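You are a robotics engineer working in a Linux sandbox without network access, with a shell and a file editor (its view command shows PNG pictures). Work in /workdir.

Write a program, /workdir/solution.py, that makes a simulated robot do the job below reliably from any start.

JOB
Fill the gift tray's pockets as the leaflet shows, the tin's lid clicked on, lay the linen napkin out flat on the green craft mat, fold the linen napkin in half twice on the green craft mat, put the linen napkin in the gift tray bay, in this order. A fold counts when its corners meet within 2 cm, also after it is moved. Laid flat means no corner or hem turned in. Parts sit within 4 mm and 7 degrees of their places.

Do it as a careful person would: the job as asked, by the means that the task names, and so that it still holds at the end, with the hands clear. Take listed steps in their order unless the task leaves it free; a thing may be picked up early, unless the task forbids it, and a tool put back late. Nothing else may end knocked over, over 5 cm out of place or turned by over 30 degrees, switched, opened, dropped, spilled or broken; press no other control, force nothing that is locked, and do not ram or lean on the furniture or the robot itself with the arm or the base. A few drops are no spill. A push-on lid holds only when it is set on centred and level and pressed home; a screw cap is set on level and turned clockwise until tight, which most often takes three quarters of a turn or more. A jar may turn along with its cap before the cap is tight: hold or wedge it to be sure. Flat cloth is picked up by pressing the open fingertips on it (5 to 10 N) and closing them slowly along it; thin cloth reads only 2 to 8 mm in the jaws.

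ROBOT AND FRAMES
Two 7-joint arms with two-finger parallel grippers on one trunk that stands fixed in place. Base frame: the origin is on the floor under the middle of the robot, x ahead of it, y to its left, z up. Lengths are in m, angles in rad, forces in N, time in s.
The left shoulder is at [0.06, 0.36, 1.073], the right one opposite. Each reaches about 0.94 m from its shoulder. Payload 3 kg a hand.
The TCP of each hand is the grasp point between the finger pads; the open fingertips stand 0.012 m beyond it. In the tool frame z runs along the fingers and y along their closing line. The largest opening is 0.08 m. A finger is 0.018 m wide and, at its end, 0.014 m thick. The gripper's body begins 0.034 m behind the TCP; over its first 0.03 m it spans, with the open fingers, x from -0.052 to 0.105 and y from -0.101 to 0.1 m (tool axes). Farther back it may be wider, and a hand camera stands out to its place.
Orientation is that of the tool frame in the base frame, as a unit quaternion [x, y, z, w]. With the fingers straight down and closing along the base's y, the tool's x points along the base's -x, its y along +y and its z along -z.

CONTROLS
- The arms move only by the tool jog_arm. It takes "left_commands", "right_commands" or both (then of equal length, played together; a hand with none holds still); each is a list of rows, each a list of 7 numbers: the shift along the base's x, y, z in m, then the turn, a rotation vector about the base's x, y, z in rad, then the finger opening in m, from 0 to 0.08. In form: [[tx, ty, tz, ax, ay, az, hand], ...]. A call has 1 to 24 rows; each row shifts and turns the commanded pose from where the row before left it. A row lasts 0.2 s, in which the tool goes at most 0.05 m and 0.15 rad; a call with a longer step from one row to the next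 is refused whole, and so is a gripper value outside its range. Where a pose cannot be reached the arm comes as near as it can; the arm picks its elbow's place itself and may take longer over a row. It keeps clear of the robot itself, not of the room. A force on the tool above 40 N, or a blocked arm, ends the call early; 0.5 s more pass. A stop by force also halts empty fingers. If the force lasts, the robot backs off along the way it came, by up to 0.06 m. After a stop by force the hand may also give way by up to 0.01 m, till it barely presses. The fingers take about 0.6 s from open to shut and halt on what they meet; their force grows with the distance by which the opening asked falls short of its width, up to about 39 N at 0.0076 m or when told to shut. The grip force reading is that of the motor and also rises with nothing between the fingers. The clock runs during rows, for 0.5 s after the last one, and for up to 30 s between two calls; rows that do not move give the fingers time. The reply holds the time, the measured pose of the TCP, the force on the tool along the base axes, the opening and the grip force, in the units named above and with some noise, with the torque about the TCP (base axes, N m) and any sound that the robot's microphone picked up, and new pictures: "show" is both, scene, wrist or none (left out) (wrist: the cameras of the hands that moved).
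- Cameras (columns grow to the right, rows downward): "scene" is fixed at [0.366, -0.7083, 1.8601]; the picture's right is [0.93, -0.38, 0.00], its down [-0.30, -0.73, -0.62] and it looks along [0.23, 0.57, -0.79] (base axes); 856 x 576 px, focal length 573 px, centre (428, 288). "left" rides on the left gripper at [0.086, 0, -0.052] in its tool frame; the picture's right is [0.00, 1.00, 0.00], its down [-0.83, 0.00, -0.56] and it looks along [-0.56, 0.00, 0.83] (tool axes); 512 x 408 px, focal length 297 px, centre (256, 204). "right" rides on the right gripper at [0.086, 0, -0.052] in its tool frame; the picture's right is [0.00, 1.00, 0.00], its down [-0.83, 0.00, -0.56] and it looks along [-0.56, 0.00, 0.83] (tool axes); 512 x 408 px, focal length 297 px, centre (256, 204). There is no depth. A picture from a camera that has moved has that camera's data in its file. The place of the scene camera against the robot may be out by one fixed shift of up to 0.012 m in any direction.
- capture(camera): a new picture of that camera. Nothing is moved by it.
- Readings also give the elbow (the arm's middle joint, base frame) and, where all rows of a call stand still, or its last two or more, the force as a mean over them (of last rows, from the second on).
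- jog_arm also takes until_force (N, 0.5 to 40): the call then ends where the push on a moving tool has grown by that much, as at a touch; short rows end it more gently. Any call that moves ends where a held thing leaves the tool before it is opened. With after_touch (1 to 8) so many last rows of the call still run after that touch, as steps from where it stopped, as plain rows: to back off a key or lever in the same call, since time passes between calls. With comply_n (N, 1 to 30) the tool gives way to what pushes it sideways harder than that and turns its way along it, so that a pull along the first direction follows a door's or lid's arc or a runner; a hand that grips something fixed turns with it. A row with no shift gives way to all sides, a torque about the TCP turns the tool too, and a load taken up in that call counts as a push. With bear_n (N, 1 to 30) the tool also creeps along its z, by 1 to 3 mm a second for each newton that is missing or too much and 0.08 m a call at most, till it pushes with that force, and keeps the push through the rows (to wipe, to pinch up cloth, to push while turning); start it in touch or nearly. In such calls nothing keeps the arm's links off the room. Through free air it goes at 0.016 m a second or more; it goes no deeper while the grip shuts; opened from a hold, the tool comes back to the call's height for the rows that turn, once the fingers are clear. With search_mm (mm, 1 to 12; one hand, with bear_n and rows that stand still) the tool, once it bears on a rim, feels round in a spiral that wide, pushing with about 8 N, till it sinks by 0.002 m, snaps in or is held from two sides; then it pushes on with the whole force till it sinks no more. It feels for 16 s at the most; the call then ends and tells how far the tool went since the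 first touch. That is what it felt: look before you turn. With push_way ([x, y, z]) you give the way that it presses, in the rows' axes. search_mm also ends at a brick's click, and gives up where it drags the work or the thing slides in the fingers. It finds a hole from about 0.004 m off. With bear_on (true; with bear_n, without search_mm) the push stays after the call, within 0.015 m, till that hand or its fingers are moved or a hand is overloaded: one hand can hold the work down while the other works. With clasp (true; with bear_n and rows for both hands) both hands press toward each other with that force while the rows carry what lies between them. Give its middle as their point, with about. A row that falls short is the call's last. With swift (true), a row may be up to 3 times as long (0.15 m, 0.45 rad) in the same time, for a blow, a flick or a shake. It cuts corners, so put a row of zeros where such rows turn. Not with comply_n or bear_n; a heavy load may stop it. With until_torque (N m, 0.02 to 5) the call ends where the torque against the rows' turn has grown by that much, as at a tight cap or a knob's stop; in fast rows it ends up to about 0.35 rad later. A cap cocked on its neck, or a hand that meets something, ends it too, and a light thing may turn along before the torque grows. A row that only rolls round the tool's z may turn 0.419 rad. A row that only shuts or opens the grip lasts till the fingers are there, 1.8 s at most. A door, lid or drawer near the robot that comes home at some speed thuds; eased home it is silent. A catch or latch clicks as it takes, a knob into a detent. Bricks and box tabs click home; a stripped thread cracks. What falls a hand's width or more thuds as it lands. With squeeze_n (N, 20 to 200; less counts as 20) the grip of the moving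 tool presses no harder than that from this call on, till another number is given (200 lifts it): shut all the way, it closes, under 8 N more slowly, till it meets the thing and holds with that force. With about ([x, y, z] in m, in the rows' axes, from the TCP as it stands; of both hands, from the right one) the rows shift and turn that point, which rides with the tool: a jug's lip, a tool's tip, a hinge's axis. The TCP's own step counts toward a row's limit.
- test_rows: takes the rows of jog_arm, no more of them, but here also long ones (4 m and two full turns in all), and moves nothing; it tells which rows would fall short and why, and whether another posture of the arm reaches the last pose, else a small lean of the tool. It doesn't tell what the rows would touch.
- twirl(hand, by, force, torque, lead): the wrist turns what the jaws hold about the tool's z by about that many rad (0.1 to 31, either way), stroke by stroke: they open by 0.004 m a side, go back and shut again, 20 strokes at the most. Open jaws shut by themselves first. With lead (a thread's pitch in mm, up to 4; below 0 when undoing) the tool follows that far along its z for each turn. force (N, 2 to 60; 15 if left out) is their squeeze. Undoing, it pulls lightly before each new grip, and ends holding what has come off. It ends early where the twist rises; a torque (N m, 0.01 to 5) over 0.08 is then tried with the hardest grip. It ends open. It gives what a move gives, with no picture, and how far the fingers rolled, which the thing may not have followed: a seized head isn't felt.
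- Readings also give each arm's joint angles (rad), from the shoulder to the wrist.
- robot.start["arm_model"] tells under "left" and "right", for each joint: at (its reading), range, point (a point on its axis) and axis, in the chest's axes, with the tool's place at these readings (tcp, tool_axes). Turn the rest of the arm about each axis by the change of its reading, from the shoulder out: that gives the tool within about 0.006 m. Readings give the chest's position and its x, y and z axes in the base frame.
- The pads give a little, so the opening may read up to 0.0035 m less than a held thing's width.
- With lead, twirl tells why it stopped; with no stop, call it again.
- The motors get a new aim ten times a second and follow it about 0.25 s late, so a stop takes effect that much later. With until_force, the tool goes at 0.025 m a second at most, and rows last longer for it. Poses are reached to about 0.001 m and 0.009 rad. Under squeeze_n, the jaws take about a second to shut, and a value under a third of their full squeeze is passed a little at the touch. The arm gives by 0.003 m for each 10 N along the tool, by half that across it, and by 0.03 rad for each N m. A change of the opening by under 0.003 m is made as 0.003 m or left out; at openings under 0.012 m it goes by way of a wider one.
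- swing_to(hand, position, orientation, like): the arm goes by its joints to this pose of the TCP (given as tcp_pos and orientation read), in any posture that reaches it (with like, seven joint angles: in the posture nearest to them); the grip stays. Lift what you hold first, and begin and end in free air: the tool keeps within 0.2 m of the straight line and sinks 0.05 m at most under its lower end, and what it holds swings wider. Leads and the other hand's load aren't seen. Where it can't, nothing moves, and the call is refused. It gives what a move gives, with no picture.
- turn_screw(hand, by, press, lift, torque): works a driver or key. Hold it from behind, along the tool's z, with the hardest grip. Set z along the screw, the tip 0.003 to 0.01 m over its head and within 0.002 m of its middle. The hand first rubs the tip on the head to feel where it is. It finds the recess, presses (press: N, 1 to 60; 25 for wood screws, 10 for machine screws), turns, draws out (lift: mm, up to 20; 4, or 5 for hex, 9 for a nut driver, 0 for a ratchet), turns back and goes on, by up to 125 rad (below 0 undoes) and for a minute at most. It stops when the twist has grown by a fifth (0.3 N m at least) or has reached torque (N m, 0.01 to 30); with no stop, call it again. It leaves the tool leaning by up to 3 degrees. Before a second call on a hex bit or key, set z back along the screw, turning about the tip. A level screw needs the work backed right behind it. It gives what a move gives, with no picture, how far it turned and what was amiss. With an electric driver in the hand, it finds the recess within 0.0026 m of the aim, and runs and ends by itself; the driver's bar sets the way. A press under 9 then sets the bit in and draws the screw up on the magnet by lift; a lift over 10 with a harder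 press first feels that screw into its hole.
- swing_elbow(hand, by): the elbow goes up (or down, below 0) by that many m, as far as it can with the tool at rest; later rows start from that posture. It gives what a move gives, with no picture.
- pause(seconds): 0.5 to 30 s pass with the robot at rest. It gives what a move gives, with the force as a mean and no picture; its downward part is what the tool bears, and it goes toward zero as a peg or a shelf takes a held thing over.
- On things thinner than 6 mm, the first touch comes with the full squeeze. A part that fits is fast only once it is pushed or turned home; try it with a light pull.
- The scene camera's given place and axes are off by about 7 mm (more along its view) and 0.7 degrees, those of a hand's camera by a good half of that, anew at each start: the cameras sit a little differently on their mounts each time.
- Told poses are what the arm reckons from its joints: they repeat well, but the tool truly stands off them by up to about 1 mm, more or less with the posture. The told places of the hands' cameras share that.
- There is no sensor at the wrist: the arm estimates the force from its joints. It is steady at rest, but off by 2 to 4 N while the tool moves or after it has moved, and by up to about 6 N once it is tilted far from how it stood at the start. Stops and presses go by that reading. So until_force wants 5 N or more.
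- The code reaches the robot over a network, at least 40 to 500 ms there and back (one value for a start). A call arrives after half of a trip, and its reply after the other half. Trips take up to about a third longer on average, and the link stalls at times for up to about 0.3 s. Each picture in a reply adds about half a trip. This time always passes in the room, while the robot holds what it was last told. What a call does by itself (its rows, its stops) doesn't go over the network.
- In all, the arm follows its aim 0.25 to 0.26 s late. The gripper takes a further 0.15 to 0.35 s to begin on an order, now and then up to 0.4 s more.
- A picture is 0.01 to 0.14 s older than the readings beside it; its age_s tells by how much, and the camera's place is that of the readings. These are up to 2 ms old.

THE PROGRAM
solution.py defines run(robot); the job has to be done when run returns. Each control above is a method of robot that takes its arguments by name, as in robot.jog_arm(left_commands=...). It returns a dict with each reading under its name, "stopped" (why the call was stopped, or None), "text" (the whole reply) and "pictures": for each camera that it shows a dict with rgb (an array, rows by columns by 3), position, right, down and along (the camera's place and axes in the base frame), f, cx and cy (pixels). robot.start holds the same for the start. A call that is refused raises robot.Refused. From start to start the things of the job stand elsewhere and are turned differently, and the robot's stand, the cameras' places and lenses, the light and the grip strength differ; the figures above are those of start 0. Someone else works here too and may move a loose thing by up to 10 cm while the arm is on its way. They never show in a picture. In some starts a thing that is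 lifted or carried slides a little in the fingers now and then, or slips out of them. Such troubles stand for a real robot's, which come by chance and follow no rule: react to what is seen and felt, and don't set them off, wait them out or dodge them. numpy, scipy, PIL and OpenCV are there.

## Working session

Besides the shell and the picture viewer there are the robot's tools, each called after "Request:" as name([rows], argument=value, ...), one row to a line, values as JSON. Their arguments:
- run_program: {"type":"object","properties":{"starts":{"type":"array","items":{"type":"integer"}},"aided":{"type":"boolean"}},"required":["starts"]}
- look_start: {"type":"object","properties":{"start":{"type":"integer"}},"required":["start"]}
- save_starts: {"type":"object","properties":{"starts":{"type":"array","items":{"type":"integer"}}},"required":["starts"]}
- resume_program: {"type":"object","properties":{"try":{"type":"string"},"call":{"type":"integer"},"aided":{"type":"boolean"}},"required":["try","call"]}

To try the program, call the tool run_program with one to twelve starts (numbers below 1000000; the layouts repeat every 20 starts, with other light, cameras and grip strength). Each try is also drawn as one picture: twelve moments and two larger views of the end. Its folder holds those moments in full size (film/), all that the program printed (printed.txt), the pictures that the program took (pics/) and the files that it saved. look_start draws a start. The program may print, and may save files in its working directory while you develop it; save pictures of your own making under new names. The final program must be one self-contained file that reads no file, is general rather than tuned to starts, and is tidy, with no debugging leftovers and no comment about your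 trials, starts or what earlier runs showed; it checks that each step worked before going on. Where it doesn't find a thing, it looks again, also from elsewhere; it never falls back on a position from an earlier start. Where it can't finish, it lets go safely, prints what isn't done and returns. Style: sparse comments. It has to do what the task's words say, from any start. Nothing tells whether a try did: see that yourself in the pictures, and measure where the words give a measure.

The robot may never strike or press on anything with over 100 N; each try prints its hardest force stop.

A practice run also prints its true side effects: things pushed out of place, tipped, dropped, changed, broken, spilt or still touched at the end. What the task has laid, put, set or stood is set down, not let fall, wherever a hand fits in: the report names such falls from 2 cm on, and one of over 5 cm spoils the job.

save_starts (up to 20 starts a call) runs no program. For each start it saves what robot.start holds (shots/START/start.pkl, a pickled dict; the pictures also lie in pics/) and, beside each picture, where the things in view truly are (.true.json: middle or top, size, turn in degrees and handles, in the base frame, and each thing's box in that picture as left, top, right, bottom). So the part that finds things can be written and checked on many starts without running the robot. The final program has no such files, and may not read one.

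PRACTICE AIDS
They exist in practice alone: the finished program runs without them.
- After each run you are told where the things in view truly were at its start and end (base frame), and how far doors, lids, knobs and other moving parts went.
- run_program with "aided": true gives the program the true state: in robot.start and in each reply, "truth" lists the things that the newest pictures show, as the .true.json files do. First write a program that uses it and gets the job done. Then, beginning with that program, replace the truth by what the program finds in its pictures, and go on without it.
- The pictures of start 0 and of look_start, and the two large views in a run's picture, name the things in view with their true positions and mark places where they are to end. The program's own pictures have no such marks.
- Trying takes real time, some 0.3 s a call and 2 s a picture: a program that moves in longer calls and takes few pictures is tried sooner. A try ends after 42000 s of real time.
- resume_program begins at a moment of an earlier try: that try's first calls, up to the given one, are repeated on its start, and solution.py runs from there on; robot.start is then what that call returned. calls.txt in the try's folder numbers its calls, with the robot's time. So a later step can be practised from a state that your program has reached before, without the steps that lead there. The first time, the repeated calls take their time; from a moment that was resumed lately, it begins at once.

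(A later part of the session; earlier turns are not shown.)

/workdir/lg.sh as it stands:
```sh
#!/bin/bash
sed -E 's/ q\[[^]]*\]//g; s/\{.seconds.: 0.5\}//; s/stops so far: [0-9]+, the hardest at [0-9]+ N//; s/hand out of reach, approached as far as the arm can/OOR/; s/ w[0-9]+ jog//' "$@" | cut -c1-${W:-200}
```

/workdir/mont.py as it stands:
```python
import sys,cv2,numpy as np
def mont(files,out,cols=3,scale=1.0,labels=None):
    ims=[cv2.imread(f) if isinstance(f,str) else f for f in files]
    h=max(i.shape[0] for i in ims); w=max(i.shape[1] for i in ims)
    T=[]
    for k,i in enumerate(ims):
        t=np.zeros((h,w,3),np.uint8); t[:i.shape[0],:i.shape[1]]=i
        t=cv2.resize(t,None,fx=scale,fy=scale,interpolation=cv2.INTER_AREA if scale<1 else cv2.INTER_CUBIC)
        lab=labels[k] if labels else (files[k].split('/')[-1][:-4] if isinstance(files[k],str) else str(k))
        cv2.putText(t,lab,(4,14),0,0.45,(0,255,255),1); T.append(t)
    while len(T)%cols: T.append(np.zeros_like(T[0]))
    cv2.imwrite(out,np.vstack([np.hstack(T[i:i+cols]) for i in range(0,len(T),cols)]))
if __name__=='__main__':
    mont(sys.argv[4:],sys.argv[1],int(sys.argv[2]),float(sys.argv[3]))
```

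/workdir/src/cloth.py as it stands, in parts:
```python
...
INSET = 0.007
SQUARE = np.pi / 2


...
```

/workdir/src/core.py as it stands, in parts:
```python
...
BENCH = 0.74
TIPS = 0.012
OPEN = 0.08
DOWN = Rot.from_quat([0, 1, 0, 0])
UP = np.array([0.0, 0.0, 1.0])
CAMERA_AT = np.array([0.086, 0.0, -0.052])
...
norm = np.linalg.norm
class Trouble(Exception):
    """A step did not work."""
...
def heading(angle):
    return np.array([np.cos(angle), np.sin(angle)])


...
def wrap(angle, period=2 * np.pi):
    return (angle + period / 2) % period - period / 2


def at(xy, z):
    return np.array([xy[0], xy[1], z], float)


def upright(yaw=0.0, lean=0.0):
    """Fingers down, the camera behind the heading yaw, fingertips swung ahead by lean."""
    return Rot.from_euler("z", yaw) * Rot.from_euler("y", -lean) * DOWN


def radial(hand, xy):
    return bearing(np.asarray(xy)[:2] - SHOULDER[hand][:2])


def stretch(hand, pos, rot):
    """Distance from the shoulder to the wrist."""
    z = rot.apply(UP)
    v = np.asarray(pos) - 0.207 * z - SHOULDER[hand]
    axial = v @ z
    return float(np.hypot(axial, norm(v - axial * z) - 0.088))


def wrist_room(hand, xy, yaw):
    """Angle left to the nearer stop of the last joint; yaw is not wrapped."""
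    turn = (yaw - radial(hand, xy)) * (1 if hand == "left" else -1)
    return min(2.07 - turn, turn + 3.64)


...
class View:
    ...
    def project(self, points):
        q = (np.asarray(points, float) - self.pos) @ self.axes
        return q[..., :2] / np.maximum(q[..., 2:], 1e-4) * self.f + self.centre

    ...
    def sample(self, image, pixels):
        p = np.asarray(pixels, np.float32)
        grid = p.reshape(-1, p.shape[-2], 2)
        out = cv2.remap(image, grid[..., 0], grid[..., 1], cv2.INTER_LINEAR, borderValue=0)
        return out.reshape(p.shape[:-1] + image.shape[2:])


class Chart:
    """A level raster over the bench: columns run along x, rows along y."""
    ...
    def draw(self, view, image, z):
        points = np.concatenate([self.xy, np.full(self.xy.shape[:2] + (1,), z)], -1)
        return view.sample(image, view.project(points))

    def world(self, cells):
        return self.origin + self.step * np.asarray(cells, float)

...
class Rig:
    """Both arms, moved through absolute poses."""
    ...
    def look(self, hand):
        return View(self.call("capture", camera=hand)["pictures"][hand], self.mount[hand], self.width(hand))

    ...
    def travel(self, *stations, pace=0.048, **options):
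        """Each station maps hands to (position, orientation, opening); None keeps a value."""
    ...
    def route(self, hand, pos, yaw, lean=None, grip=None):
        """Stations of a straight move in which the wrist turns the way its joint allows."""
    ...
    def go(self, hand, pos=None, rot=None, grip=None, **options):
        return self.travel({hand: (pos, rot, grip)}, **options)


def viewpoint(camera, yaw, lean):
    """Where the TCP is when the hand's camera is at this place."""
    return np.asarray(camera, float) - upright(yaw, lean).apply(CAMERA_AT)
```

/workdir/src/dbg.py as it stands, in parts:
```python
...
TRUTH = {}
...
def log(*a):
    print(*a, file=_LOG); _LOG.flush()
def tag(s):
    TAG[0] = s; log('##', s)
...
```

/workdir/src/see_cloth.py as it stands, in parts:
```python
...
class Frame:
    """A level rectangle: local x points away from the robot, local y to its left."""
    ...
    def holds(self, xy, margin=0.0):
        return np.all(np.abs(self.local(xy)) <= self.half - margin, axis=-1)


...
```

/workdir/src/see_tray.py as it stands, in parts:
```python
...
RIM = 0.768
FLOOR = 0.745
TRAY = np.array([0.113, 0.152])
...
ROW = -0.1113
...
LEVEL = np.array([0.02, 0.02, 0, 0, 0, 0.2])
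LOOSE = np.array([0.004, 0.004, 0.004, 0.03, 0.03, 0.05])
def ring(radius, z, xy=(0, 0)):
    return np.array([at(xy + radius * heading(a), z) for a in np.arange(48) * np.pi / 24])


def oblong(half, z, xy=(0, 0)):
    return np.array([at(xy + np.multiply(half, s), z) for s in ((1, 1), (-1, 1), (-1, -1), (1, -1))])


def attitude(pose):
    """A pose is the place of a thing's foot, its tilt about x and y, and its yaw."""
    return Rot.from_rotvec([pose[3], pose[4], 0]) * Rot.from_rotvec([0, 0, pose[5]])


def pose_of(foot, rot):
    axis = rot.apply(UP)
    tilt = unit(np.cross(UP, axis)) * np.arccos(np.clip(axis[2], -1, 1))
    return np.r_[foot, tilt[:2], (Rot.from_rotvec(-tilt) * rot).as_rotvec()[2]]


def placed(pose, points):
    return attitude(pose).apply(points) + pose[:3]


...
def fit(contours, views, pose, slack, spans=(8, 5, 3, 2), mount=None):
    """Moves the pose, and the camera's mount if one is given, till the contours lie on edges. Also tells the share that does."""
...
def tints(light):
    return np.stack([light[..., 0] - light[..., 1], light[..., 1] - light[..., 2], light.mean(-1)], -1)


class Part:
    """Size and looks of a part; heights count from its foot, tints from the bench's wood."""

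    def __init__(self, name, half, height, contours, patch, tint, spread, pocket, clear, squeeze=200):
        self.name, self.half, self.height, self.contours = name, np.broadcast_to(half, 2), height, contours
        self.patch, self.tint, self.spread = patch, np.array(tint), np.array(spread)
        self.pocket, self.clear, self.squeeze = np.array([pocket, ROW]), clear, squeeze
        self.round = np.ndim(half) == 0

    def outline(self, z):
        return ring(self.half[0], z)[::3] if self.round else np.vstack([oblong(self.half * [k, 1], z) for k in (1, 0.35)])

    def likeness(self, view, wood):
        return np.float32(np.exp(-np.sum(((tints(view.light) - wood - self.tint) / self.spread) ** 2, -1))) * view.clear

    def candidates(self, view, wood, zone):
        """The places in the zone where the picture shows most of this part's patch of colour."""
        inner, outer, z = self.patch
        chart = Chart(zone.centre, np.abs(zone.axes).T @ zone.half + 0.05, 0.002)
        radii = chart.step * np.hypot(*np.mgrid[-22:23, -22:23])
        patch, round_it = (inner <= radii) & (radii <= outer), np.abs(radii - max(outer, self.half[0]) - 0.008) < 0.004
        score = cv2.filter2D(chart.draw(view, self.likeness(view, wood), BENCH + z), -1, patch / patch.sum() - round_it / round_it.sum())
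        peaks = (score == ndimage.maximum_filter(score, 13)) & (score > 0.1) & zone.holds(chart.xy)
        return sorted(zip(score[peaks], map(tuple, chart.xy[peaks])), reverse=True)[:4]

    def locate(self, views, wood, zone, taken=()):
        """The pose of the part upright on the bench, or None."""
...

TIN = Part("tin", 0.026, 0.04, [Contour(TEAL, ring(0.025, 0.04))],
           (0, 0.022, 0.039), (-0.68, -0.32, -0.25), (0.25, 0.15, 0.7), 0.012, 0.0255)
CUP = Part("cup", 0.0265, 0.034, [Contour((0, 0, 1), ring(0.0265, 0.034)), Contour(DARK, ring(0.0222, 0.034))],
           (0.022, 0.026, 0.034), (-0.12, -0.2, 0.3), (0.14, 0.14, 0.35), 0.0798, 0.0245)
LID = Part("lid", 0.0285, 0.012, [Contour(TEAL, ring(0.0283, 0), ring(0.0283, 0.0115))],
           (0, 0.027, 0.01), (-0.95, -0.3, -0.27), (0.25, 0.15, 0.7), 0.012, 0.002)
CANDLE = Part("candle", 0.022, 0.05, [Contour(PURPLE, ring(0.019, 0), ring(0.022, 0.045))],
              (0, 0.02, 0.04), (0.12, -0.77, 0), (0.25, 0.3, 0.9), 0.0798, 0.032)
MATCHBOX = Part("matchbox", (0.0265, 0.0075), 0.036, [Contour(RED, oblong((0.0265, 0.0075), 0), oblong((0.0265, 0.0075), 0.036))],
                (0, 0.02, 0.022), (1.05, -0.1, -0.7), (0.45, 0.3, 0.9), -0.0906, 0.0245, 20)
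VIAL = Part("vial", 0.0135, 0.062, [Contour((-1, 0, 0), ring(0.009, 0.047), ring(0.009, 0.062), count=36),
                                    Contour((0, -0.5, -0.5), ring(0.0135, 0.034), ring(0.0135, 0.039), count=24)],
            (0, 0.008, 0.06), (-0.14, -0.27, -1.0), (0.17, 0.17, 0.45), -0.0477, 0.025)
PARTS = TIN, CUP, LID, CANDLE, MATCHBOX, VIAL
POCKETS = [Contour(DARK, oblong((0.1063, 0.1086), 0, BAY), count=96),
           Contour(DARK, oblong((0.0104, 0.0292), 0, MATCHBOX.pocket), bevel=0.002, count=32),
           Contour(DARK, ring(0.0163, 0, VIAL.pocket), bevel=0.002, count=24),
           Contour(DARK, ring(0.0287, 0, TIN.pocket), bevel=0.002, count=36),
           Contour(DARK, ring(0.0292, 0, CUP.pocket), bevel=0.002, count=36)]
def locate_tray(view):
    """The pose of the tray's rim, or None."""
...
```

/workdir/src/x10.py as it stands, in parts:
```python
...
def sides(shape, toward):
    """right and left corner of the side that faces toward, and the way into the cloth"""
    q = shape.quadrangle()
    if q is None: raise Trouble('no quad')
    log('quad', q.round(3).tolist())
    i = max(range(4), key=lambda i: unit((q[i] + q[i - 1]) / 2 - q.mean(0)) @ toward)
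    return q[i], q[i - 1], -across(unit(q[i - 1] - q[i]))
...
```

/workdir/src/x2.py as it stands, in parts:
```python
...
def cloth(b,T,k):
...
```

View /workdir/v/a.png

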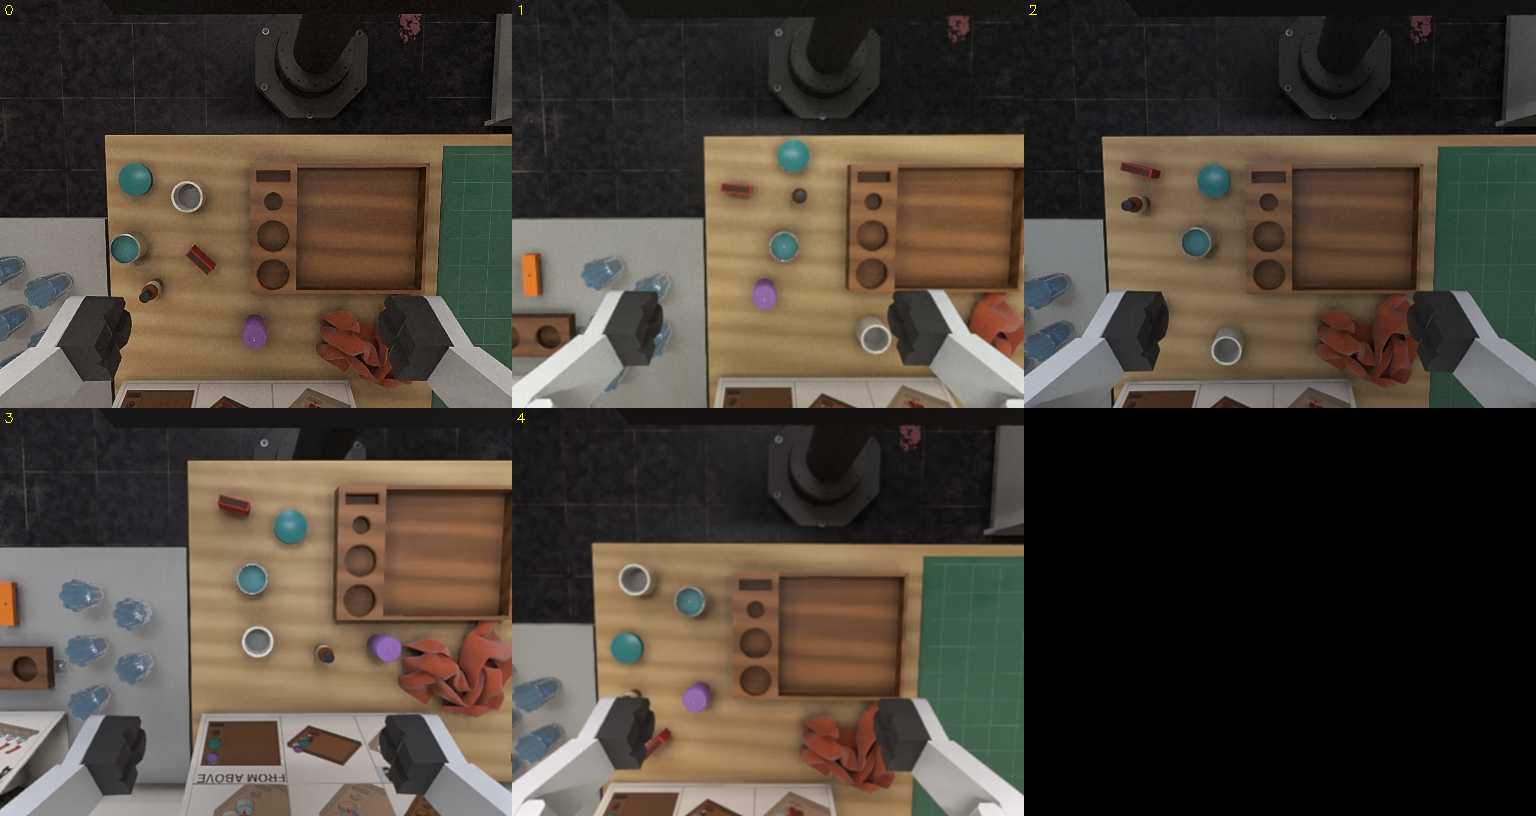

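```bash
cd /workdir; python3 - <<'E'
s=open('/workdir/src/see_tray.py').read()
s=s.replace('''        score = cv2.filter2D(chart.draw(view, self.likeness(view, wood), BENCH + z), -1, patch / patch.sum() - round_it / round_it.sum())
        peaks = (score == ndimage.maximum_filter(score, 13)) & (score > 0.1) & zone.holds(chart.xy)
        return sorted(zip(score[peaks], map(tuple, chart.xy[peaks])), reverse=True)[:4]
''','''        like = chart.draw(view, self.likeness(view, wood), BENCH + z)
        like = like if self.round else ndimage.grey_closing(like, 8)
        score = cv2.filter2D(like, -1, patch / patch.sum() - 0.5 * round_it / round_it.sum())
        score -= 0.4 * cv2.dilate(cv2.blur(like, (4, 4)), np.uint8(round_it))
        peaks = (score == ndimage.maximum_filter(score, 13)) & (score > 0.06) & zone.holds(chart.xy)
        return sorted(zip(score[peaks], map(tuple, chart.xy[peaks])), reverse=True)[:5]
''')
s=s.replace('ring(0.025, 0.04)','ring(0.023, 0.04)').replace('ring(0.0265, 0.034)','ring(0.0266, 0.0342)').replace('ring(0.0222, 0.034)','ring(0.0221, 0.0337)')
s=s.replace('ring(0.0283, 0), ring(0.0283, 0.0115)','ring(0.028, 0), ring(0.0285, 0.0105)').replace('ring(0.019, 0), ring(0.022, 0.045)','ring(0.0193, 0), ring(0.0221, 0.0457)')
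s=s.replace('oblong((0.0265, 0.0075), 0), oblong((0.0265, 0.0075), 0.036)','oblong((0.0263, 0.0073), 0), oblong((0.0263, 0.0073), 0.0356)')
s=s.replace('ring(0.009, 0.047), ring(0.009, 0.062)','ring(0.0084, 0.047), ring(0.0085, 0.0615)').replace('ring(0.0135, 0.034), ring(0.0135, 0.039)','ring(0.013, 0.034), ring(0.0128, 0.04)')
s=s.replace('(1.05, -0.1, -0.7), (0.45, 0.3, 0.9)','(0.95, -0.12, -0.6), (0.5, 0.25, 0.9)').replace('(-0.14, -0.27, -1.0), (0.17, 0.17, 0.45)','(-0.12, -0.26, -0.95), (0.22, 0.17, 0.45)')
open('/workdir/src/see_tray.py','w').write(s)
E
python3 t_see.py | cut -c1-150; grep -h -i -o "sound[^\"]*\|heard[^\"]*" runs/0*/log.txt | sort | uniq -c | head
```

```text
0 [-3.3  0.8] [ 0.6 -0. ] -0.27 0.99 [0.4 2.5 8.9] [-0.13 -0.01  0.3 ] 0.5
   cup [0.43, 0.07] (array([0.2, 1.4]), 1.0) [0.3 1.1] 0.93 z -0.4 [ 0.3 -0.1] 0.92 
   tin [0.9, 0.42] (array([-0.2,  1.2]), 1.0) [-0.1  0.3] 1.0 z 1.0 [ 0.3 -0. ] 1.0 
   lid [0.7, 0.21] (array([-0.5,  1.1]), 1.0) [0.3 0.6] 0.98 z 0.2 [ 1.  -2.2] 0.96 
   candle [0.62] (array([0.7, 0.2]), 1.0) [-0.1  1. ] 1.0 z -0.2 [ 0.1 -0.4] 1.0 
   matchbox [0.34] (array([0.3, 0.5]), 1.0) [1.  0.7] 1.0 z -0.1 [ 0.3 -0. ] 1.0 -0.3
   vial [0.43, 0.31, 0.25, 0.24, 0.24] (array([-0.8,  0.3]), 0.95) [-0.6  0.6] 0.93 z 1.1 [ 0.1 -0.1] 0.93 
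3 [-4.6  3.7] [ 0.  -1.1] 0.03 0.99 [-2.3  0.9 -0.7] [-0.29 -0.27  0.2 ] 0.5
   cup [0.11, 0.1] (array([-166.8, -163.2]), 0.96) [-166.8 -163.2] 0.0 z 0.0 [0. 0.] 0.0 
   tin [0.87, 0.54] (array([-0.2, -0.5]), 1.0) [-0.5 -1.1] 1.0 z -0.8 [-0.1 -0.6] 1.0 
   lid [0.62, 0.14] (array([ 1. , -0.7]), 1.0) [ 0.4 -0.9] 1.0 z -1.1 [ 0.9 -4.2] 1.0 
   candle [0.75] (array([1.5, 0. ]), 1.0) [ 0.7 -0.3] 1.0 z -0.0 [ 0.1 -1. ] 1.0 
   matchbox [0.12] (array([ 1.6, -0.9]), 0.85) [ 0.8 -1.1] 1.0 z -0.9 [0.3 0.4] 1.0 -0.3
   vial [0.47, 0.35, 0.27, 0.26, 0.26] None [ 0.  -0.7] 0.92 z -0.5 [ 0.2 -0.2] 0.93 
8 [-3.8  4.1] [-1.3 -0.4] 0.44 0.99 [-2.1  3.2  5.1] [-0.02 -0.26 -0.21] 0.5
   cup [0.47, 0.15, 0.14, 0.11] (array([-0.1,  2. ]), 1.0) [-0.5  0.9] 0.95 z -0.1 [-0.2  0.1] 0.94 
   tin [0.91, 0.5] (array([1.1, 0.2]), 1.0) [-0.5  0.6] 1.0 z 0.9 [-0.1  0.1] 1.0 
   lid [0.67, 0.17] (array([ 0.9, -0.1]), 1.0) [-0.1  0.8] 0.92 z -0.1 [-0.5 -2.4] 0.96 
   candle [] None [-0.4  0.8] 1.0 z 0.1 [-0.2 -0.8] 1.0 
   matchbox [0.07] (array([ 1.7, -1.6]), 1.0) [0.2 0.7] 1.0 z -0.4 [-0.   0.9] 1.0 0.1
   vial [0.65, 0.33, 0.29, 0.28, 0.26] (array([ 1.8, -0. ]), 0.88) [-0.2  0.8] 0.92 z 0.5 [-0.2 -0.5] 0.92 
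13 [3.2 2.8] [ 0.8 -0.5] -0.15 0.97 [-2.3 -2.1  2.9] [ 0.28 -0.05  0.29] 0.5
   cup [0.68, 0.19] (array([-0.3,  0.3]), 1.0) [ 0.1 -0.3] 0.96 z 0.1 [-0.1  0. ] 0.97 
   tin [0.81, 0.58] (array([ 0.1, -0. ]), 1.0) [ 0.6 -0. ] 1.0 z 0.4 [-0.1 -0.1] 1.0 
   lid [0.62, 0.09] (array([-0.1,  0.7]), 1.0) [0.5 0.4] 0.98 z -0.2 [ 0.7 -1.7] 0.98 
   candle [0.7] (array([0.6, 2.3]), 1.0) [0.3 0.6] 0.94 z 1.4 [-0.1 -0.5] 1.0 
   matchbox [0.24] (array([ 5.8, -1.8]), 0.62) [ 1.2 -0.3] 0.85 z -0.6 [0.4 0.3] 1.0 -1.7
   vial [0.77, 0.47, 0.34, 0.28, 0.27] (array([0.6, 0.8]), 0.98) [ 0.3 -0.1] 0.92 z 0.0 [0.2 0.4] 0.93 
15 [-2.8 -0.4] [ 0.9 -0.8] -0.3 0.99 [ 1.4  0.1 -4.1] [-0.36 -0.18  0.06] 0.5
   cup [0.53, 0.16, 0.15] (array([-0.3,  0.8]), 1.0) [ 0.1 -0.2] 0.93 z 1.4 [0.4 0.6] 0.96 
   tin [0.79, 0.37] (array([0.4, 0.6]), 1.0) [-0.1 -0.4] 1.0 z -0.7 [0.1 0.1] 1.0 
   lid [0.72, 0.1] (array([-0.5, -0.4]), 1.0) [ 0.4 -0.4] 1.0 z -1.2 [ 0.5 -2.7] 1.0 
   candle [0.7] (array([ 0.7, -0.6]), 0.94) [0.9 0.1] 1.0 z 1.6 [ 0.1 -1.7] 1.0 
   matchbox [0.09] None [ 0.7 -0.5] 1.0 z -1.5 [0.2 0.2] 1.0 0.7
   vial [0.29, 0.28, 0.27, 0.26, 0.25] None [-0.6  0. ] 0.92 z -0.9 [ 0.1 -0.3] 0.92 
```

```bash
cd /workdir; python3 - <<'E'
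s=open('/workdir/src/see_tray.py').read()
s=s.replace('''        peaks = (score == ndimage.maximum_filter(score, 13)) & (score > 0.06) & zone.holds(chart.xy)
''','''        score *= cv2.filter2D(chart.draw(view, wooden(view, wood), BENCH + z), -1, round_it / round_it.sum())
        peaks = (score == ndimage.maximum_filter(score, 13)) & (score > 0.03) & zone.holds(chart.xy)
''')
s=s.replace('''class Part:
''','''def wooden(view, wood):
    return np.float32(np.all(np.abs(tints(view.light) - wood) < [0.1, 0.11, 0.8], axis=-1))


class Part:
''')
open('/workdir/src/see_tray.py','w').write(s)
E
cat > src/tray.py <<'E'


# ---------------------------------------------------------------- filling the tray

CRUISE = 0.815
SEATS = {TIN: (None, RIM, FLOOR), CUP: (None, RIM, FLOOR), MATCHBOX: (None, RIM, FLOOR), VIAL: (None, RIM, FLOOR),
         LID: (TIN, FLOOR + 0.04, FLOOR + 0.03), CANDLE: (CUP, FLOOR + 0.034, FLOOR + 0.004)}


def clearance(points, pos, rot, opening):
    """How far the tops of standing things are from the gripper's fingers and body."""
    x, y, z = rot.inv().apply(points - pos).T
    y = np.abs(y)
    boxes = [(np.abs(x) - 0.011, y - opening / 2 - 0.014 - 0.3 * np.clip(0.005 - z, 0, 0.04), -z + TIPS * -1 + 2 * z),
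             (np.abs(x) - 0.036, y - 0.101, z + 0.034), (np.abs(x - 0.0265) - 0.0785, y - 0.05, z + 0.034)]
    return min((norm(np.maximum(b, 0), axis=0) + np.minimum(np.max(b, axis=0), 0)).min() for b in map(np.array, boxes))


class Packer:
    """The right hand's work on the tray."""

    def __init__(self, rig):
        self.rig, self.rim, self.wood = rig, None, None
        self.loose, self.seated, self.clutter = {}, {}, np.zeros((0, 3))

    @property
    def tray(self):
        return Frame(self.rim[:2], self.rim[5], TRAY)

    # ------------------------------------------------------------ looking

    def view_at(self, hand, pos, yaw, lean=None):
        rig = self.rig
        while lean is not None and not 0.24 < stretch(hand, pos, upright(yaw, lean)) < 0.68:
            pos = pos + at(heading(radial(hand, pos)), 0) * (0.01 if stretch(hand, pos, upright(yaw, lean)) < 0.4 else -0.01)
        rig.travel(*rig.route(hand, pos, yaw, lean))
        return rig.look(hand)

    def view_down(self, hand, xy, height):
        lean = np.radians(25)
        return self.view_at(hand, viewpoint(at(xy, BENCH + height), 0.0, lean), 0.0, lean)

    def find_tray(self):
        before = [] if self.rim is None else [(self.rim[:2], 0.45)]
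        for xy, height in before + [((0.48, -0.18), 0.54), ((0.5, 0.05), 0.54), ((0.5, -0.42), 0.54), ((0.6, -0.1), 0.45)]:
            view = self.view_down("right", xy, height)
            rim = locate_tray(view)
            if rim is not None:
                self.rim = rim
                return view
        raise Trouble("the tray was not found")

    def calibrate(self, hand, views, slack):
        """Finds how the camera really sits on the hand, from views of the tray from several sides."""
        x, share = fit(POCKETS, views, self.rim, slack, (12, 8, 5, 3, 2, 2), np.zeros(6))
        log("calibrated", hand, x, share)  #DBG
        if share < 0.7:
            raise Trouble(f"the {hand} camera's views of the tray do not agree")
        self.rim, self.rig.mount[hand] = x[:6], x[6:]

    def prepare(self):
        rig = self.rig
        rig.go("left", [0.45, 0.5, 1.05])
        views = [self.find_tray()]
        for x, turn in ((0.08, 1.4), (0.03, 0.0), (0.0, -1.1)):
            xy = self.tray.world([x, ROW])
            views.append(self.view_at("right", at(xy, 0.9), radial("right", xy) + turn))
        overviews = self.overviews()
        self.calibrate("right", views + overviews, LEVEL)
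        self.take_stock(overviews)
        rig.travel(*rig.route("right", at(self.tray.world([0.03, -0.4]), 0.95), 0.0))
        xy = self.tray.world([0.05, 0.03])
        self.calibrate("left", [self.view_at("left", at(xy, 0.92), radial("left", xy) + turn) for turn in (0.8, -0.9)]
                       + [self.view_down("left", self.tray.world([0, 0.1]), 0.42)], 0.02 * LEVEL)
        rig.travel(*rig.route("left", at(self.tray.world([0.1, 0.55]), 1.1), 0.0))

    def overviews(self):
        return [self.view_down("right", self.tray.world(xy), 0.36) for xy in ([0.09, -0.17], [0.0, -0.3])]

    def take_stock(self, views):
        """Notes where the loose parts stand and what else could be in the hand's way."""
        tray, view = self.tray, views[0]
        chart = Chart(tray.world([0.03, -0.26]), 0.09, 0.004)
        self.wood = np.median(tints(chart.draw(view, view.light, BENCH)).reshape(-1, 3), 0)
        self.loose = {}
        for part in sorted(set(PARTS) - set(self.seated), key=(LID, TIN, CANDLE, MATCHBOX, CUP, VIAL).index):
            pose = part.locate(views, self.wood, Frame(tray.world([0.04, -0.2]), tray.yaw, (0.22, 0.24)), self.others(part).values())
            dbg_part("stock", part, pose)  #DBG
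            if pose is not None:
                self.loose[part] = pose
        chart, points = Chart(tray.world([0.08, -0.25]), 0.36, 0.01), []
        for view in views:
            tint = tints(chart.draw(view, view.light, BENCH + 0.03)) - self.wood
            red_or_blue = (tint[..., 0] > 0.36) | ((tint[..., 0] < -0.3) & (tint[..., 1] < -0.38))
            xy = chart.xy[ndimage.binary_opening(red_or_blue & (chart.draw(view, view.clear, BENCH + 0.03) > 0.99))]
            points += [at(p, BENCH + 0.06) for p in xy if not tray.holds(p) and all(norm(p - o[:2]) > 0.05 for o in self.loose.values())]
        strip = np.array([[at(tray.world([x, y]), BENCH) for y in np.arange(-0.3, -0.09, 0.01)] for x in np.arange(0.15, 0.36, 0.005)])
        bench = views[0].sample(wooden(views[0], self.wood), views[0].project(strip)).mean(1)
        edge = strip[np.flatnonzero(np.r_[1, bench] > 0.4).max().clip(0, len(strip) - 1), 0]
        log("leaflet", edge, "clutter", len(points))  #DBG
        points += [edge + at(np.array([0.5 * z, y]) @ tray.axes, z) for y in np.arange(-0.12, 0.32, 0.02) for z in np.arange(0.02, 0.2, 0.02)]
        rim = [at(tray.world(TRAY * s), RIM) for t in np.linspace(-1, 1, 25) for s in ((t, -1), (1, t), (-1, t))]
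        self.clutter = np.array(points + rim)

    def others(self, part):
        return {p: pose for p, pose in (self.loose | self.seated).items() if p is not part}

    def refind(self, part, view):
        """The part's pose on the bench from a near view, or None if it has gone."""
        pose, share = fit(part.contours, [view], self.loose[part], LEVEL, (14, 8, 4, 2))
        log("refind", part.name, share)  #DBG
        dbg_part("near", part, pose)  #DBG
        return pose[:6] if share > 0.65 else None

    def follow_tray(self, view):
        """Takes up a small shift of the tray; tells whether it is still there."""
        contours = [c for c, part in zip(POCKETS, (None, MATCHBOX, VIAL, TIN, CUP)) if part not in self.seated]
        rim, share = fit(contours, [view], self.rim, [0.002, 0.002, 0, 0, 0, 0.01], (6, 4, 2))
        log("tray", (rim[:6] - self.rim) * 1000, share)  #DBG
        return share > 0.35

    # ------------------------------------------------------------ moves

    def move(self, *stations, **options):
        stopped = self.rig.travel(*stations, **options)
        if stopped:
            raise Trouble(f"a move ended early: {stopped}")

    def strain(self, pos, yaw, lean, opening, obstacles):
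        """How unsuitable a pose of the hand is."""
        rot = upright(yaw, lean)
        reach = [stretch("right", at(pos, z), rot) for z in (pos[2], 0.86)]
        if wrist_room("right", pos, yaw) < 0.25 or min(reach) < 0.188 or max(reach) > 0.692:
            return 1e4
        return ((max(0.018 - clearance(obstacles, pos, rot, opening), 0) / 0.005) ** 2 + (max(0.25 - min(reach), 0) / 0.03) ** 2
                + ((yaw - radial("right", pos)) / 1.6) ** 2 + (lean / 0.25) ** 2)

    def plan(self, part, pose, goal):
        """The hand's height over the part's foot, its lean, its yaws at both places and the width that it grips."""
        obstacles = np.vstack([self.clutter] + [placed(o, p.outline(p.height)) for p, o in self.others(part).items()])
        yaws = np.radians(np.arange(-180, 271, 15 if part.round else 90))
        options = []
        for lean in np.radians([0, -10, 10, -20, 20, -28]):
            above = part.clear + TIPS * np.cos(lean) + 0.009 * abs(np.sin(lean))
            for side in (0,) if part.round else (0, 1):
                width, chosen = 2 * part.half[1 - side], []
                for place, gap in ((pose, 0.02), (goal, 0.008)):
                    turns = yaws if part.round else yaws[side::2] + wrap(place[5], np.pi)
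                    chosen.append(min((self.strain(place[:3] + UP * above, yaw, lean, width + gap, obstacles), yaw) for yaw in turns))
                options.append((chosen[0][0] + chosen[1][0] + side, above, lean, chosen[0][1], chosen[1][1], width))
        log("plan", part.name, np.array(min(options)))  #DBG
        if min(options)[0] >= 1e4:
            raise Trouble(f"the {part.name} is out of reach")
        return min(options)[1:]

    def carry(self, pos, yaw, lean, grip=None):
        """Goes over the standing things, swinging wide of the shoulder."""
        rig = self.rig
        start, yaw0 = rig.pos("right"), rig.yaw("right")
        tilt = (upright(yaw0, lean).inv() * rig.rot("right")).as_rotvec()
        stations = []
        for t in np.arange(1, 7) / 6:
            place, turn = start + t * (pos - start), yaw0 + t * (yaw - yaw0)
            rot = upright(turn, lean) * Rot.from_rotvec(tilt * (1 - t))
            while t < 1 and stretch("right", place, rot) < 0.22:
                place = place + at(heading(radial("right", place)), 0) * 0.01
            stations.append({"right": (place, rot, grip)})
        self.move(*stations, pace=0.035)

    def in_hand(self, part, view, held):
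        """The part's foot and attitude in the hand's own axes, as the view shows them."""
        pos, rot = self.rig.pos("right"), self.rig.rot("right")
        pose, share = fit(part.contours, [view], pose_of(pos + rot.apply(held[0]), rot * held[1]), LOOSE, (16, 10, 5, 3, 2))
        log("in hand", part.name, share, np.degrees(pose[3:6]))  #DBG
        dbg_part("hand", part, pose)  #DBG
        if share < 0.5:
            raise Trouble(f"the {part.name} is not in the hand as it was taken")
        return rot.inv().apply(pose[:3] - pos), rot.inv() * attitude(pose)

    def goal(self, part):
        base, _, floor = SEATS[part]
        xy = self.tray.world(part.pocket) if base is None else self.seated[base][:2]
        return np.r_[xy, floor, 0, 0, self.rim[5] + SQUARE]

    def take(self, part):
        rig, pose = self.rig, self.loose[part]
        above, lean, yaw, yaw_there, width = self.plan(part, pose, self.goal(part))
        self.carry(at(pose, max(CRUISE + 0.025, BENCH + above + 0.07)), yaw, lean, min(width + 0.022, OPEN))
        for z in (BENCH + above, None):
            found = self.refind(part, rig.look("right"))
            if found is None or norm(found[:2] - pose[:2]) > 0.012:
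                raise Trouble(f"the {part.name} has moved")
            yaw, pose = yaw + (0 if part.round else found[5] - pose[5]), found
            self.move({"right": (at(pose, rig.aim["right"][0][2]), upright(yaw, lean))})
            if z:
                self.move({"right": (at(pose, z),)}, until_force=9)
        self.move({"right": (None, None, 0.0)}, squeeze_n=part.squeeze)
        if abs(rig.width("right") - width) > 0.005:
            raise Trouble(f"the {part.name} was not gripped")
        held = rig.rot("right").inv().apply(pose[:3] - rig.pos("right")), rig.rot("right").inv() * attitude(pose)
        self.move({"right": (at(pose, CRUISE + above),)}, pace=0.025)
        self.carry(at(self.goal(part), CRUISE + above), yaw_there, lean)
        return held

    def aim(self, part, held, z):
        """The hand's pose that has the held part upright over its place, with its foot at z."""
        rot, goal = self.rig.rot("right"), self.goal(part)
        pose = pose_of(np.zeros(3), rot * held[1])
        tilt = pose[3:5] if norm(pose[3:5]) > 0.045 else np.zeros(2)
        rot = Rot.from_rotvec([0, 0, 0 if part.round else wrap(goal[5] - pose[5], np.pi)]) * Rot.from_rotvec(at(-tilt, 0)) * rot
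        return at(goal, z) - rot.apply(held[0]), rot

    def put(self, part, held):
        rig, (_, mouth, floor) = self.rig, SEATS[part]
        for z in (mouth + 0.008, mouth + 0.003):
            view = rig.look("right")
            self.follow_tray(view)
            held = self.in_hand(part, view, held)
            self.move({"right": self.aim(part, held, z)}, pace=0.02)
        rig.travel({"right": (rig.aim["right"][0] - UP * (z - floor + 0.004),)}, pace=0.004, until_force=8)
        log("landed", rig.pos("right") + rig.rot("right").apply(held[0]))  #DBG
        if part is LID:
            rig.look("right"); dbg_part("set", part, self.goal(part))  #DBG
            rig.travel({"right": (rig.pos("right") - UP * 0.02,)}, pace=0.002, until_force=28)
            log("pressed", rig.pos("right") + rig.rot("right").apply(held[0]))  #DBG
        rig.go("right", grip=min(rig.width("right") + 0.012, OPEN))
        self.move({"right": (at(rig.pos("right"), 0.86),)}, pace=0.025)
        view = rig.look("right")
        pose, share = fit(part.contours, [view], self.goal(part), [0.003, 0.003, 0, 0, 0, 0.1])
        log("seated", part.name, share, (pose[:6] - self.goal(part)) * 1000)  #DBG
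        dbg_part("seated", part, pose)  #DBG
        self.follow_tray(view)
        self.seated[part] = pose[:6]
        del self.loose[part]

    def fill(self):
        rig = self.rig
        for part in PARTS:
            for _ in range(4):
                tag(part.name)  #DBG
                try:
                    if part not in self.loose:
                        raise Trouble(f"the {part.name} was not found")
                    self.put(part, self.take(part))
                    break
                except Trouble as trouble:
                    log("TROUBLE", trouble); print("!", trouble)  #DBG
                    if rig.grip["right"] == 0 and rig.width("right") > 0.005:
                        raise
                    rig.go("right", at(rig.pos("right"), 0.88), grip=max(rig.grip["right"], 0.03))
                    rig.go("right", grip=OPEN)
                    self.take_stock(self.overviews())
            else:
                raise Trouble(f"the {part.name} could not be put in its place")
E
python3 - <<'E'
s=open('/workdir/src/tray.py').read()
s=s.replace('-z + TIPS * -1 + 2 * z','z - TIPS')
open('/workdir/src/tray.py','w').write(s)
s=open('/workdir/src/cloth.py').read().replace('SQUARE = np.pi / 2\n','')
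open('/workdir/src/cloth.py','w').write(s)
s=open('/workdir/src/core.py').read().replace('OPEN = 0.08\n','OPEN = 0.08\nSQUARE = np.pi / 2\n')
open('/workdir/src/core.py','w').write(s)
E
cat >> src/dbg.py <<'E'
NAMES=dict(tin='candle tin',cup='votive cup',lid='tin lid',candle='votive candle',matchbox='matchbox',vial='sealed scent vial')
def dbg_part(what, part, pose):
    t = TRUTH.get(NAMES[part.name])
    if t is None or pose is None: return log(what, part.name, pose, t and t['centre'])
    c = placed(pose, [[0, 0, part.height / 2]])[0]
    log(what, part.name, 'err', ((c - t['centre']) * 1000).round(1), 'true', t['centre'], t['foot_top_z'], 'tilt', t['tilt'], '' if part.round else round(float(np.degrees(wrap(pose[5] - np.radians(t['yaw']), np.pi))), 1))
E
cat > b.sh <<'E'
#!/bin/bash
cd /workdir/src; cat core.py see_cloth.py see_tray.py tray.py cloth.py dbg.py xlib3.py $1.py > ../solution.py; python3 -m py_compile ../solution.py
E
cat > src/x20.py <<'E'
@guarded
def run(robot):
    rig = Rig(robot); packer = Packer(rig); tag('prep'); packer.prepare(); packer.fill(); print('filled')
    tag('end'); packer.view_down('right', packer.tray.world([0, ROW]), 0.22)
E
./b.sh x20
```

```text
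(no output)
```

Request:
run_program(starts=[7], aided=true)

```text
start 7: the program ran to its end; ended at 19 s after 9 calls; force stops 0; side effects: none; picture: runs/030_start7/film.png
truly, at the start (base frame, m): votive cup middle [0.58, -0.196, 0.757], turned -76.0 degrees; candle tin middle [0.498, -0.309, 0.76], turned -106.0 degrees; sealed scent vial middle [0.362, -0.294, 0.771], turned -53.0 degrees; matchbox middle [0.283, -0.301, 0.758], turned -31.0 degrees; votive candle middle [0.628, -0.358, 0.765], turned 90.0 degrees; tin lid middle [0.347, -0.407, 0.746], turned 134.0 degrees; linen napkin middle [0.626, -0.014, 0.762], its own corners [[0.582, -0.112, 0.745], [0.69, -0.056, 0.741], [0.689, -0.035, 0.75], [0.529, 0.051, 0.756]], 22% lying open; green craft mat top [0.535, 0.4, 0.742], turned -90.0 degrees; gift tray bay top [0.415, -0.043, 0.745], turned -90.0 degrees; gift set leaflet middle [0.776, -0.26, 0.883], turned -90.0 degrees; wooden gift tray middle [0.415, -0.08, 0.754], turned -90.0 degrees; blue flower glass middle [0.605, -0.575, 0.77], turned -90.0 degrees; blue flower glass middle [0.515, -0.575, 0.77], turned -90.0 degrees
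truly, at the end (base frame, m): votive cup middle [0.58, -0.196, 0.757], turned -76.0 degrees; candle tin middle [0.498, -0.309, 0.76], turned -106.0 degrees; sealed scent vial middle [0.362, -0.294, 0.771], turned -53.0 degrees; matchbox middle [0.283, -0.301, 0.758], turned -31.0 degrees; votive candle middle [0.628, -0.358, 0.765], turned 90.0 degrees; tin lid middle [0.347, -0.407, 0.746], turned 134.0 degrees; linen napkin middle [0.626, -0.014, 0.762], its own corners [[0.582, -0.112, 0.745], [0.69, -0.056, 0.741], [0.689, -0.035, 0.75], [0.529, 0.051, 0.756]], 22% lying open; green craft mat top [0.535, 0.4, 0.742], turned -90.0 degrees; gift tray bay top [0.415, -0.043, 0.745], turned -90.0 degrees; gift set leaflet middle [0.776, -0.26, 0.883], turned -90.0 degrees; folded yellow t-shirt middle [0.411, 0.815, 0.771], turned -89.0 degrees; folded yellow t-shirt middle [0.41, 0.807, 0.75], turned -91.0 degrees
prep the tray was not found
```

```bash
cd /workdir; python3 tools.py '030*' all 4 0.75; ./lg.sh runs/030_start7/log.txt | head -30
```

```text
## prep
1 t3.1  L [0.4499, 0.4987, 1.0495] F[-0.1, 0.6, 0.6] g0.08 0.0N
2 t5.3  R [0.5799, -0.1796, 1.2684] F[0.4, -0.1, -0.5] g0.08 0.1N
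3 pic right [[0.582, -0.112, 0.745], [0.69, -0.056, 0.741], [0.689, -0.035, 0.75], [0.529, 0.051, 0.756]] 0.22 0.808
4 t9.0  R [0.5999, 0.0487, 1.27] F[0.8, 0.1, 1.2] g0.08 0.0N
5 pic right [[0.582, -0.112, 0.745], [0.69, -0.056, 0.741], [0.689, -0.035, 0.75], [0.529, 0.051, 0.756]] 0.22 0.808
6 t13.8  R [0.6002, -0.4187, 1.2688] F[0.8, -0.9, -0.3] g0.08 0.1N
7 pic right [[0.582, -0.112, 0.745], [0.69, -0.056, 0.741], [0.689, -0.035, 0.75], [0.529, 0.051, 0.756]] 0.22 0.808
8 t18.1  R [0.6996, -0.101, 1.1798] F[1.3, -0.1, 0.1] g0.08 0.1N
9 pic right [[0.582, -0.112, 0.745], [0.69, -0.056, 0.741], [0.689, -0.035, 0.75], [0.529, 0.051, 0.756]] 0.22 0.808
TROUBLE the tray was not found
```

View /workdir/v/a.png

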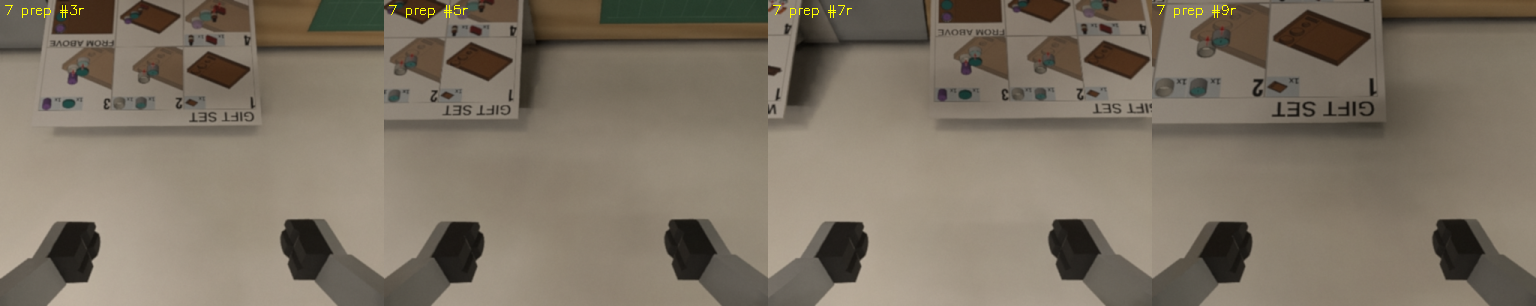

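```bash
cd /workdir; sed -i 's/lean = np.radians(25)/lean = np.radians(-25)/' src/tray.py; ./b.sh x20
```

```text
(no output)
```

Request:
run_program(starts=[7], aided=true)

```text
start 7: the program ran to its end; ended at 57 s after 29 calls; force stops 0; side effects: none; picture: runs/031_start7/film.png
truly, at the start (base frame, m): votive cup middle [0.58, -0.196, 0.757], turned -76.0 degrees; candle tin middle [0.498, -0.309, 0.76], turned -106.0 degrees; sealed scent vial middle [0.362, -0.294, 0.771], turned -53.0 degrees; matchbox middle [0.283, -0.301, 0.758], turned -31.0 degrees; votive candle middle [0.628, -0.358, 0.765], turned 90.0 degrees; tin lid middle [0.347, -0.407, 0.746], turned 134.0 degrees; linen napkin middle [0.626, -0.014, 0.762], its own corners [[0.582, -0.112, 0.745], [0.69, -0.056, 0.741], [0.689, -0.035, 0.75], [0.529, 0.051, 0.756]], 22% lying open; green craft mat top [0.535, 0.4, 0.742], turned -90.0 degrees; gift tray bay top [0.415, -0.043, 0.745], turned -90.0 degrees; gift set leaflet middle [0.776, -0.26, 0.883], turned -90.0 degrees; wooden gift tray middle [0.415, -0.08, 0.754], turned -90.0 degrees; blue flower glass middle [0.605, -0.575, 0.77], turned -90.0 degrees; blue flower glass middle [0.515, -0.575, 0.77], turned -90.0 degrees
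truly, at the end (base frame, m): votive cup middle [0.58, -0.196, 0.757], turned -76.0 degrees; candle tin middle [0.499, -0.295, 0.76], turned -103.0 degrees; sealed scent vial middle [0.362, -0.294, 0.771], turned -53.0 degrees; matchbox middle [0.283, -0.301, 0.758], turned -31.0 degrees; votive candle middle [0.628, -0.358, 0.765], turned 90.0 degrees; tin lid middle [0.347, -0.407, 0.746], turned 134.0 degrees; linen napkin middle [0.626, -0.014, 0.762], its own corners [[0.582, -0.112, 0.745], [0.69, -0.056, 0.741], [0.689, -0.035, 0.75], [0.529, 0.051, 0.756]], 22% lying open; green craft mat top [0.535, 0.4, 0.742], turned -90.0 degrees; gift tray bay top [0.415, -0.043, 0.745], turned -90.0 degrees; wooden gift tray middle [0.415, -0.08, 0.754], turned -90.0 degrees; gift set leaflet middle [0.776, -0.26, 0.883], turned -90.0 degrees; blue flower glass middle [0.515, -0.575, 0.77], turned -90.0 degrees; blue flower glass middle [0.605, -0.575, 0.77], turned -90.0 degrees; blue flower glass middle [0.485, -0.66, 0.77], turned -90.0 degrees; blue flower glass middle [0.575, -0.655, 0.77], turned -90.0 degrees; blue flower glass middle [0.665, -0.655, 0.77], turned -90.0 degrees
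! a move ended early: stopped in row 3 (right hand): the held thing left the tool; the commanded pose is now the measured one
tin a move ended early: stopped in row 3 (right hand): the held thing left the tool;
```

```bash
cd /workdir; sed -i 's/log(f.{rig.ncall} pic {c}., \*(\[n\[0\]\[.own_corners.\], n\[0\]\[.lies_open.\], n\[0\]\[.top_z.\]\] if n else \[\]))/log(f"{rig.ncall} pic {c}", *([n[0]["own_corners"], n[0]["lies_open"], n[0]["top_z"]] if n and TAG[0] not in NAMES and TAG[0] != "prep" else []))/' src/dbg.py; python3 tools.py '031*' all 4 0.75; W=260 ./lg.sh runs/031_start7/log.txt | grep -v " pic "
```

```text
## prep
1 t3.1  L [0.45, 0.4986, 1.0501] F[-0.2, 0.8, 0.9] g0.08 0.0N
2 t5.1  R [0.5353, -0.1797, 1.1967] F[0.3, -1.3, 0.4] g0.08 0.2N
4 t9.8  R [0.4962, -0.1964, 0.8998] F[0.5, -0.2, 2.1] g0.08 0.1N
6 t13.5  R [0.4462, -0.1968, 0.8996] F[2.1, 0.6, 0.2] g0.08 0.0N
8 t16.7  R [0.4165, -0.1967, 0.9] F[0.5, -1.2, -0.6] g0.08 0.0N
10 t19.6  R [0.5625, -0.2555, 1.0163] F[0.1, -0.5, -0.8] g0.08 0.0N
12 t22.1  R [0.473, -0.3861, 1.0157] F[0.3, -1.0, 0.1] g0.08 0.1N
calibrated right [ 0.4152 -0.0809  0.768   0.      0.     -0.0013 -0.0005  0.0037  0.0046  0.0106  0.0089  0.0094] 0.9342105263157895
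stock lid err [-0.  -0.2  0. ] true [0.347, -0.407, 0.746] [0.74, 0.752] tilt 0 
stock tin err [ 0.  -0.8  0. ] true [0.498, -0.309, 0.76] [0.74, 0.78] tilt 0 
stock candle err [ 1.1 -0.6  0. ] true [0.628, -0.358, 0.765] [0.74, 0.79] tilt 0 
stock matchbox err [-1.5  0.6  0. ] true [0.283, -0.301, 0.758] [0.74, 0.776] tilt 0 -0.3
stock cup err [ 0.1 -0.5  0. ] true [0.58, -0.196, 0.757] [0.74, 0.774] tilt 0 
stock vial err [0.1 0.1 0. ] true [0.362, -0.294, 0.771] [0.74, 0.802] tilt 0 
leaflet [ 0.7048 -0.3813  0.74  ] clutter 132
14 t25.6  R [0.4451, -0.4804, 0.9504] F[0.0, -0.4, 1.3] g0.08 0.1N
15 t29.7  L [0.4658, -0.05, 0.9205] F[-0.6, -0.3, 1.1] g0.08 0.1N
17 t34.5  L [0.4649, -0.051, 0.9208] F[0.8, 0.8, 0.4] g0.08 0.1N
19 t39.0  L [0.4714, 0.0186, 1.0764] F[-0.3, -0.3, -0.6] g0.08 0.1N
calibrated left [ 0.4141 -0.0807  0.768   0.      0.     -0.0029  0.0012  0.0011 -0.0016  0.0033 -0.002   0.0075] 0.9885714285714285
21 t43.5  L [0.5157, 0.4681, 1.1001] F[-0.6, 0.0, 1.5] g0.08 0.1N
## tin
plan tin [0.7731 0.0375 0.     0.     1.8326 0.052 ]
22 t45.7  R [0.4992, -0.3088, 0.8472] F[-0.4, -1.6, 0.9] g0.074 0.0N
refind tin 1.0
near tin err [-0.7 -1.1  0. ] true [0.498, -0.309, 0.76] [0.74, 0.78] tilt 0 
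24 t47.5  R [0.4984, -0.3098, 0.8473] F[-0.3, 0.1, 0.5] g0.074 0.0N
25 t51.2 {'until_force': 9} R [0.4981, -0.3094, 0.7774] F[0.4, -0.8, 0.7] g0.074 0.0N
refind tin 0.8333333333333334
near tin err [-0.9 -1.2  0. ] true [0.498, -0.309, 0.76] [0.74, 0.78] tilt 0 
27 t53.1  R [0.4981, -0.3095, 0.7774] F[0.4, -0.9, 0.7] g0.074 0.1N
28 t55.4 {'squeeze_n': 200} R [0.498, -0.3095, 0.7773] F[0.5, -0.9, 0.7] g0.0511 32.9N
29 t57.0  R [0.4972, -0.3095, 0.8524] F[0.1, -0.2, 0.4] g0.0411 0.0N stopped in row 3 (right hand): the held thing left the tool; the commanded pose is now the measured one
TROUBLE a move ended early: stopped in row 3 (right hand): the held thing left the tool; the commanded pose is now the measured one
TROUBLE a move ended early: stopped in row 3 (right hand): the held thing left the tool; the commanded pose is now the measured one
```

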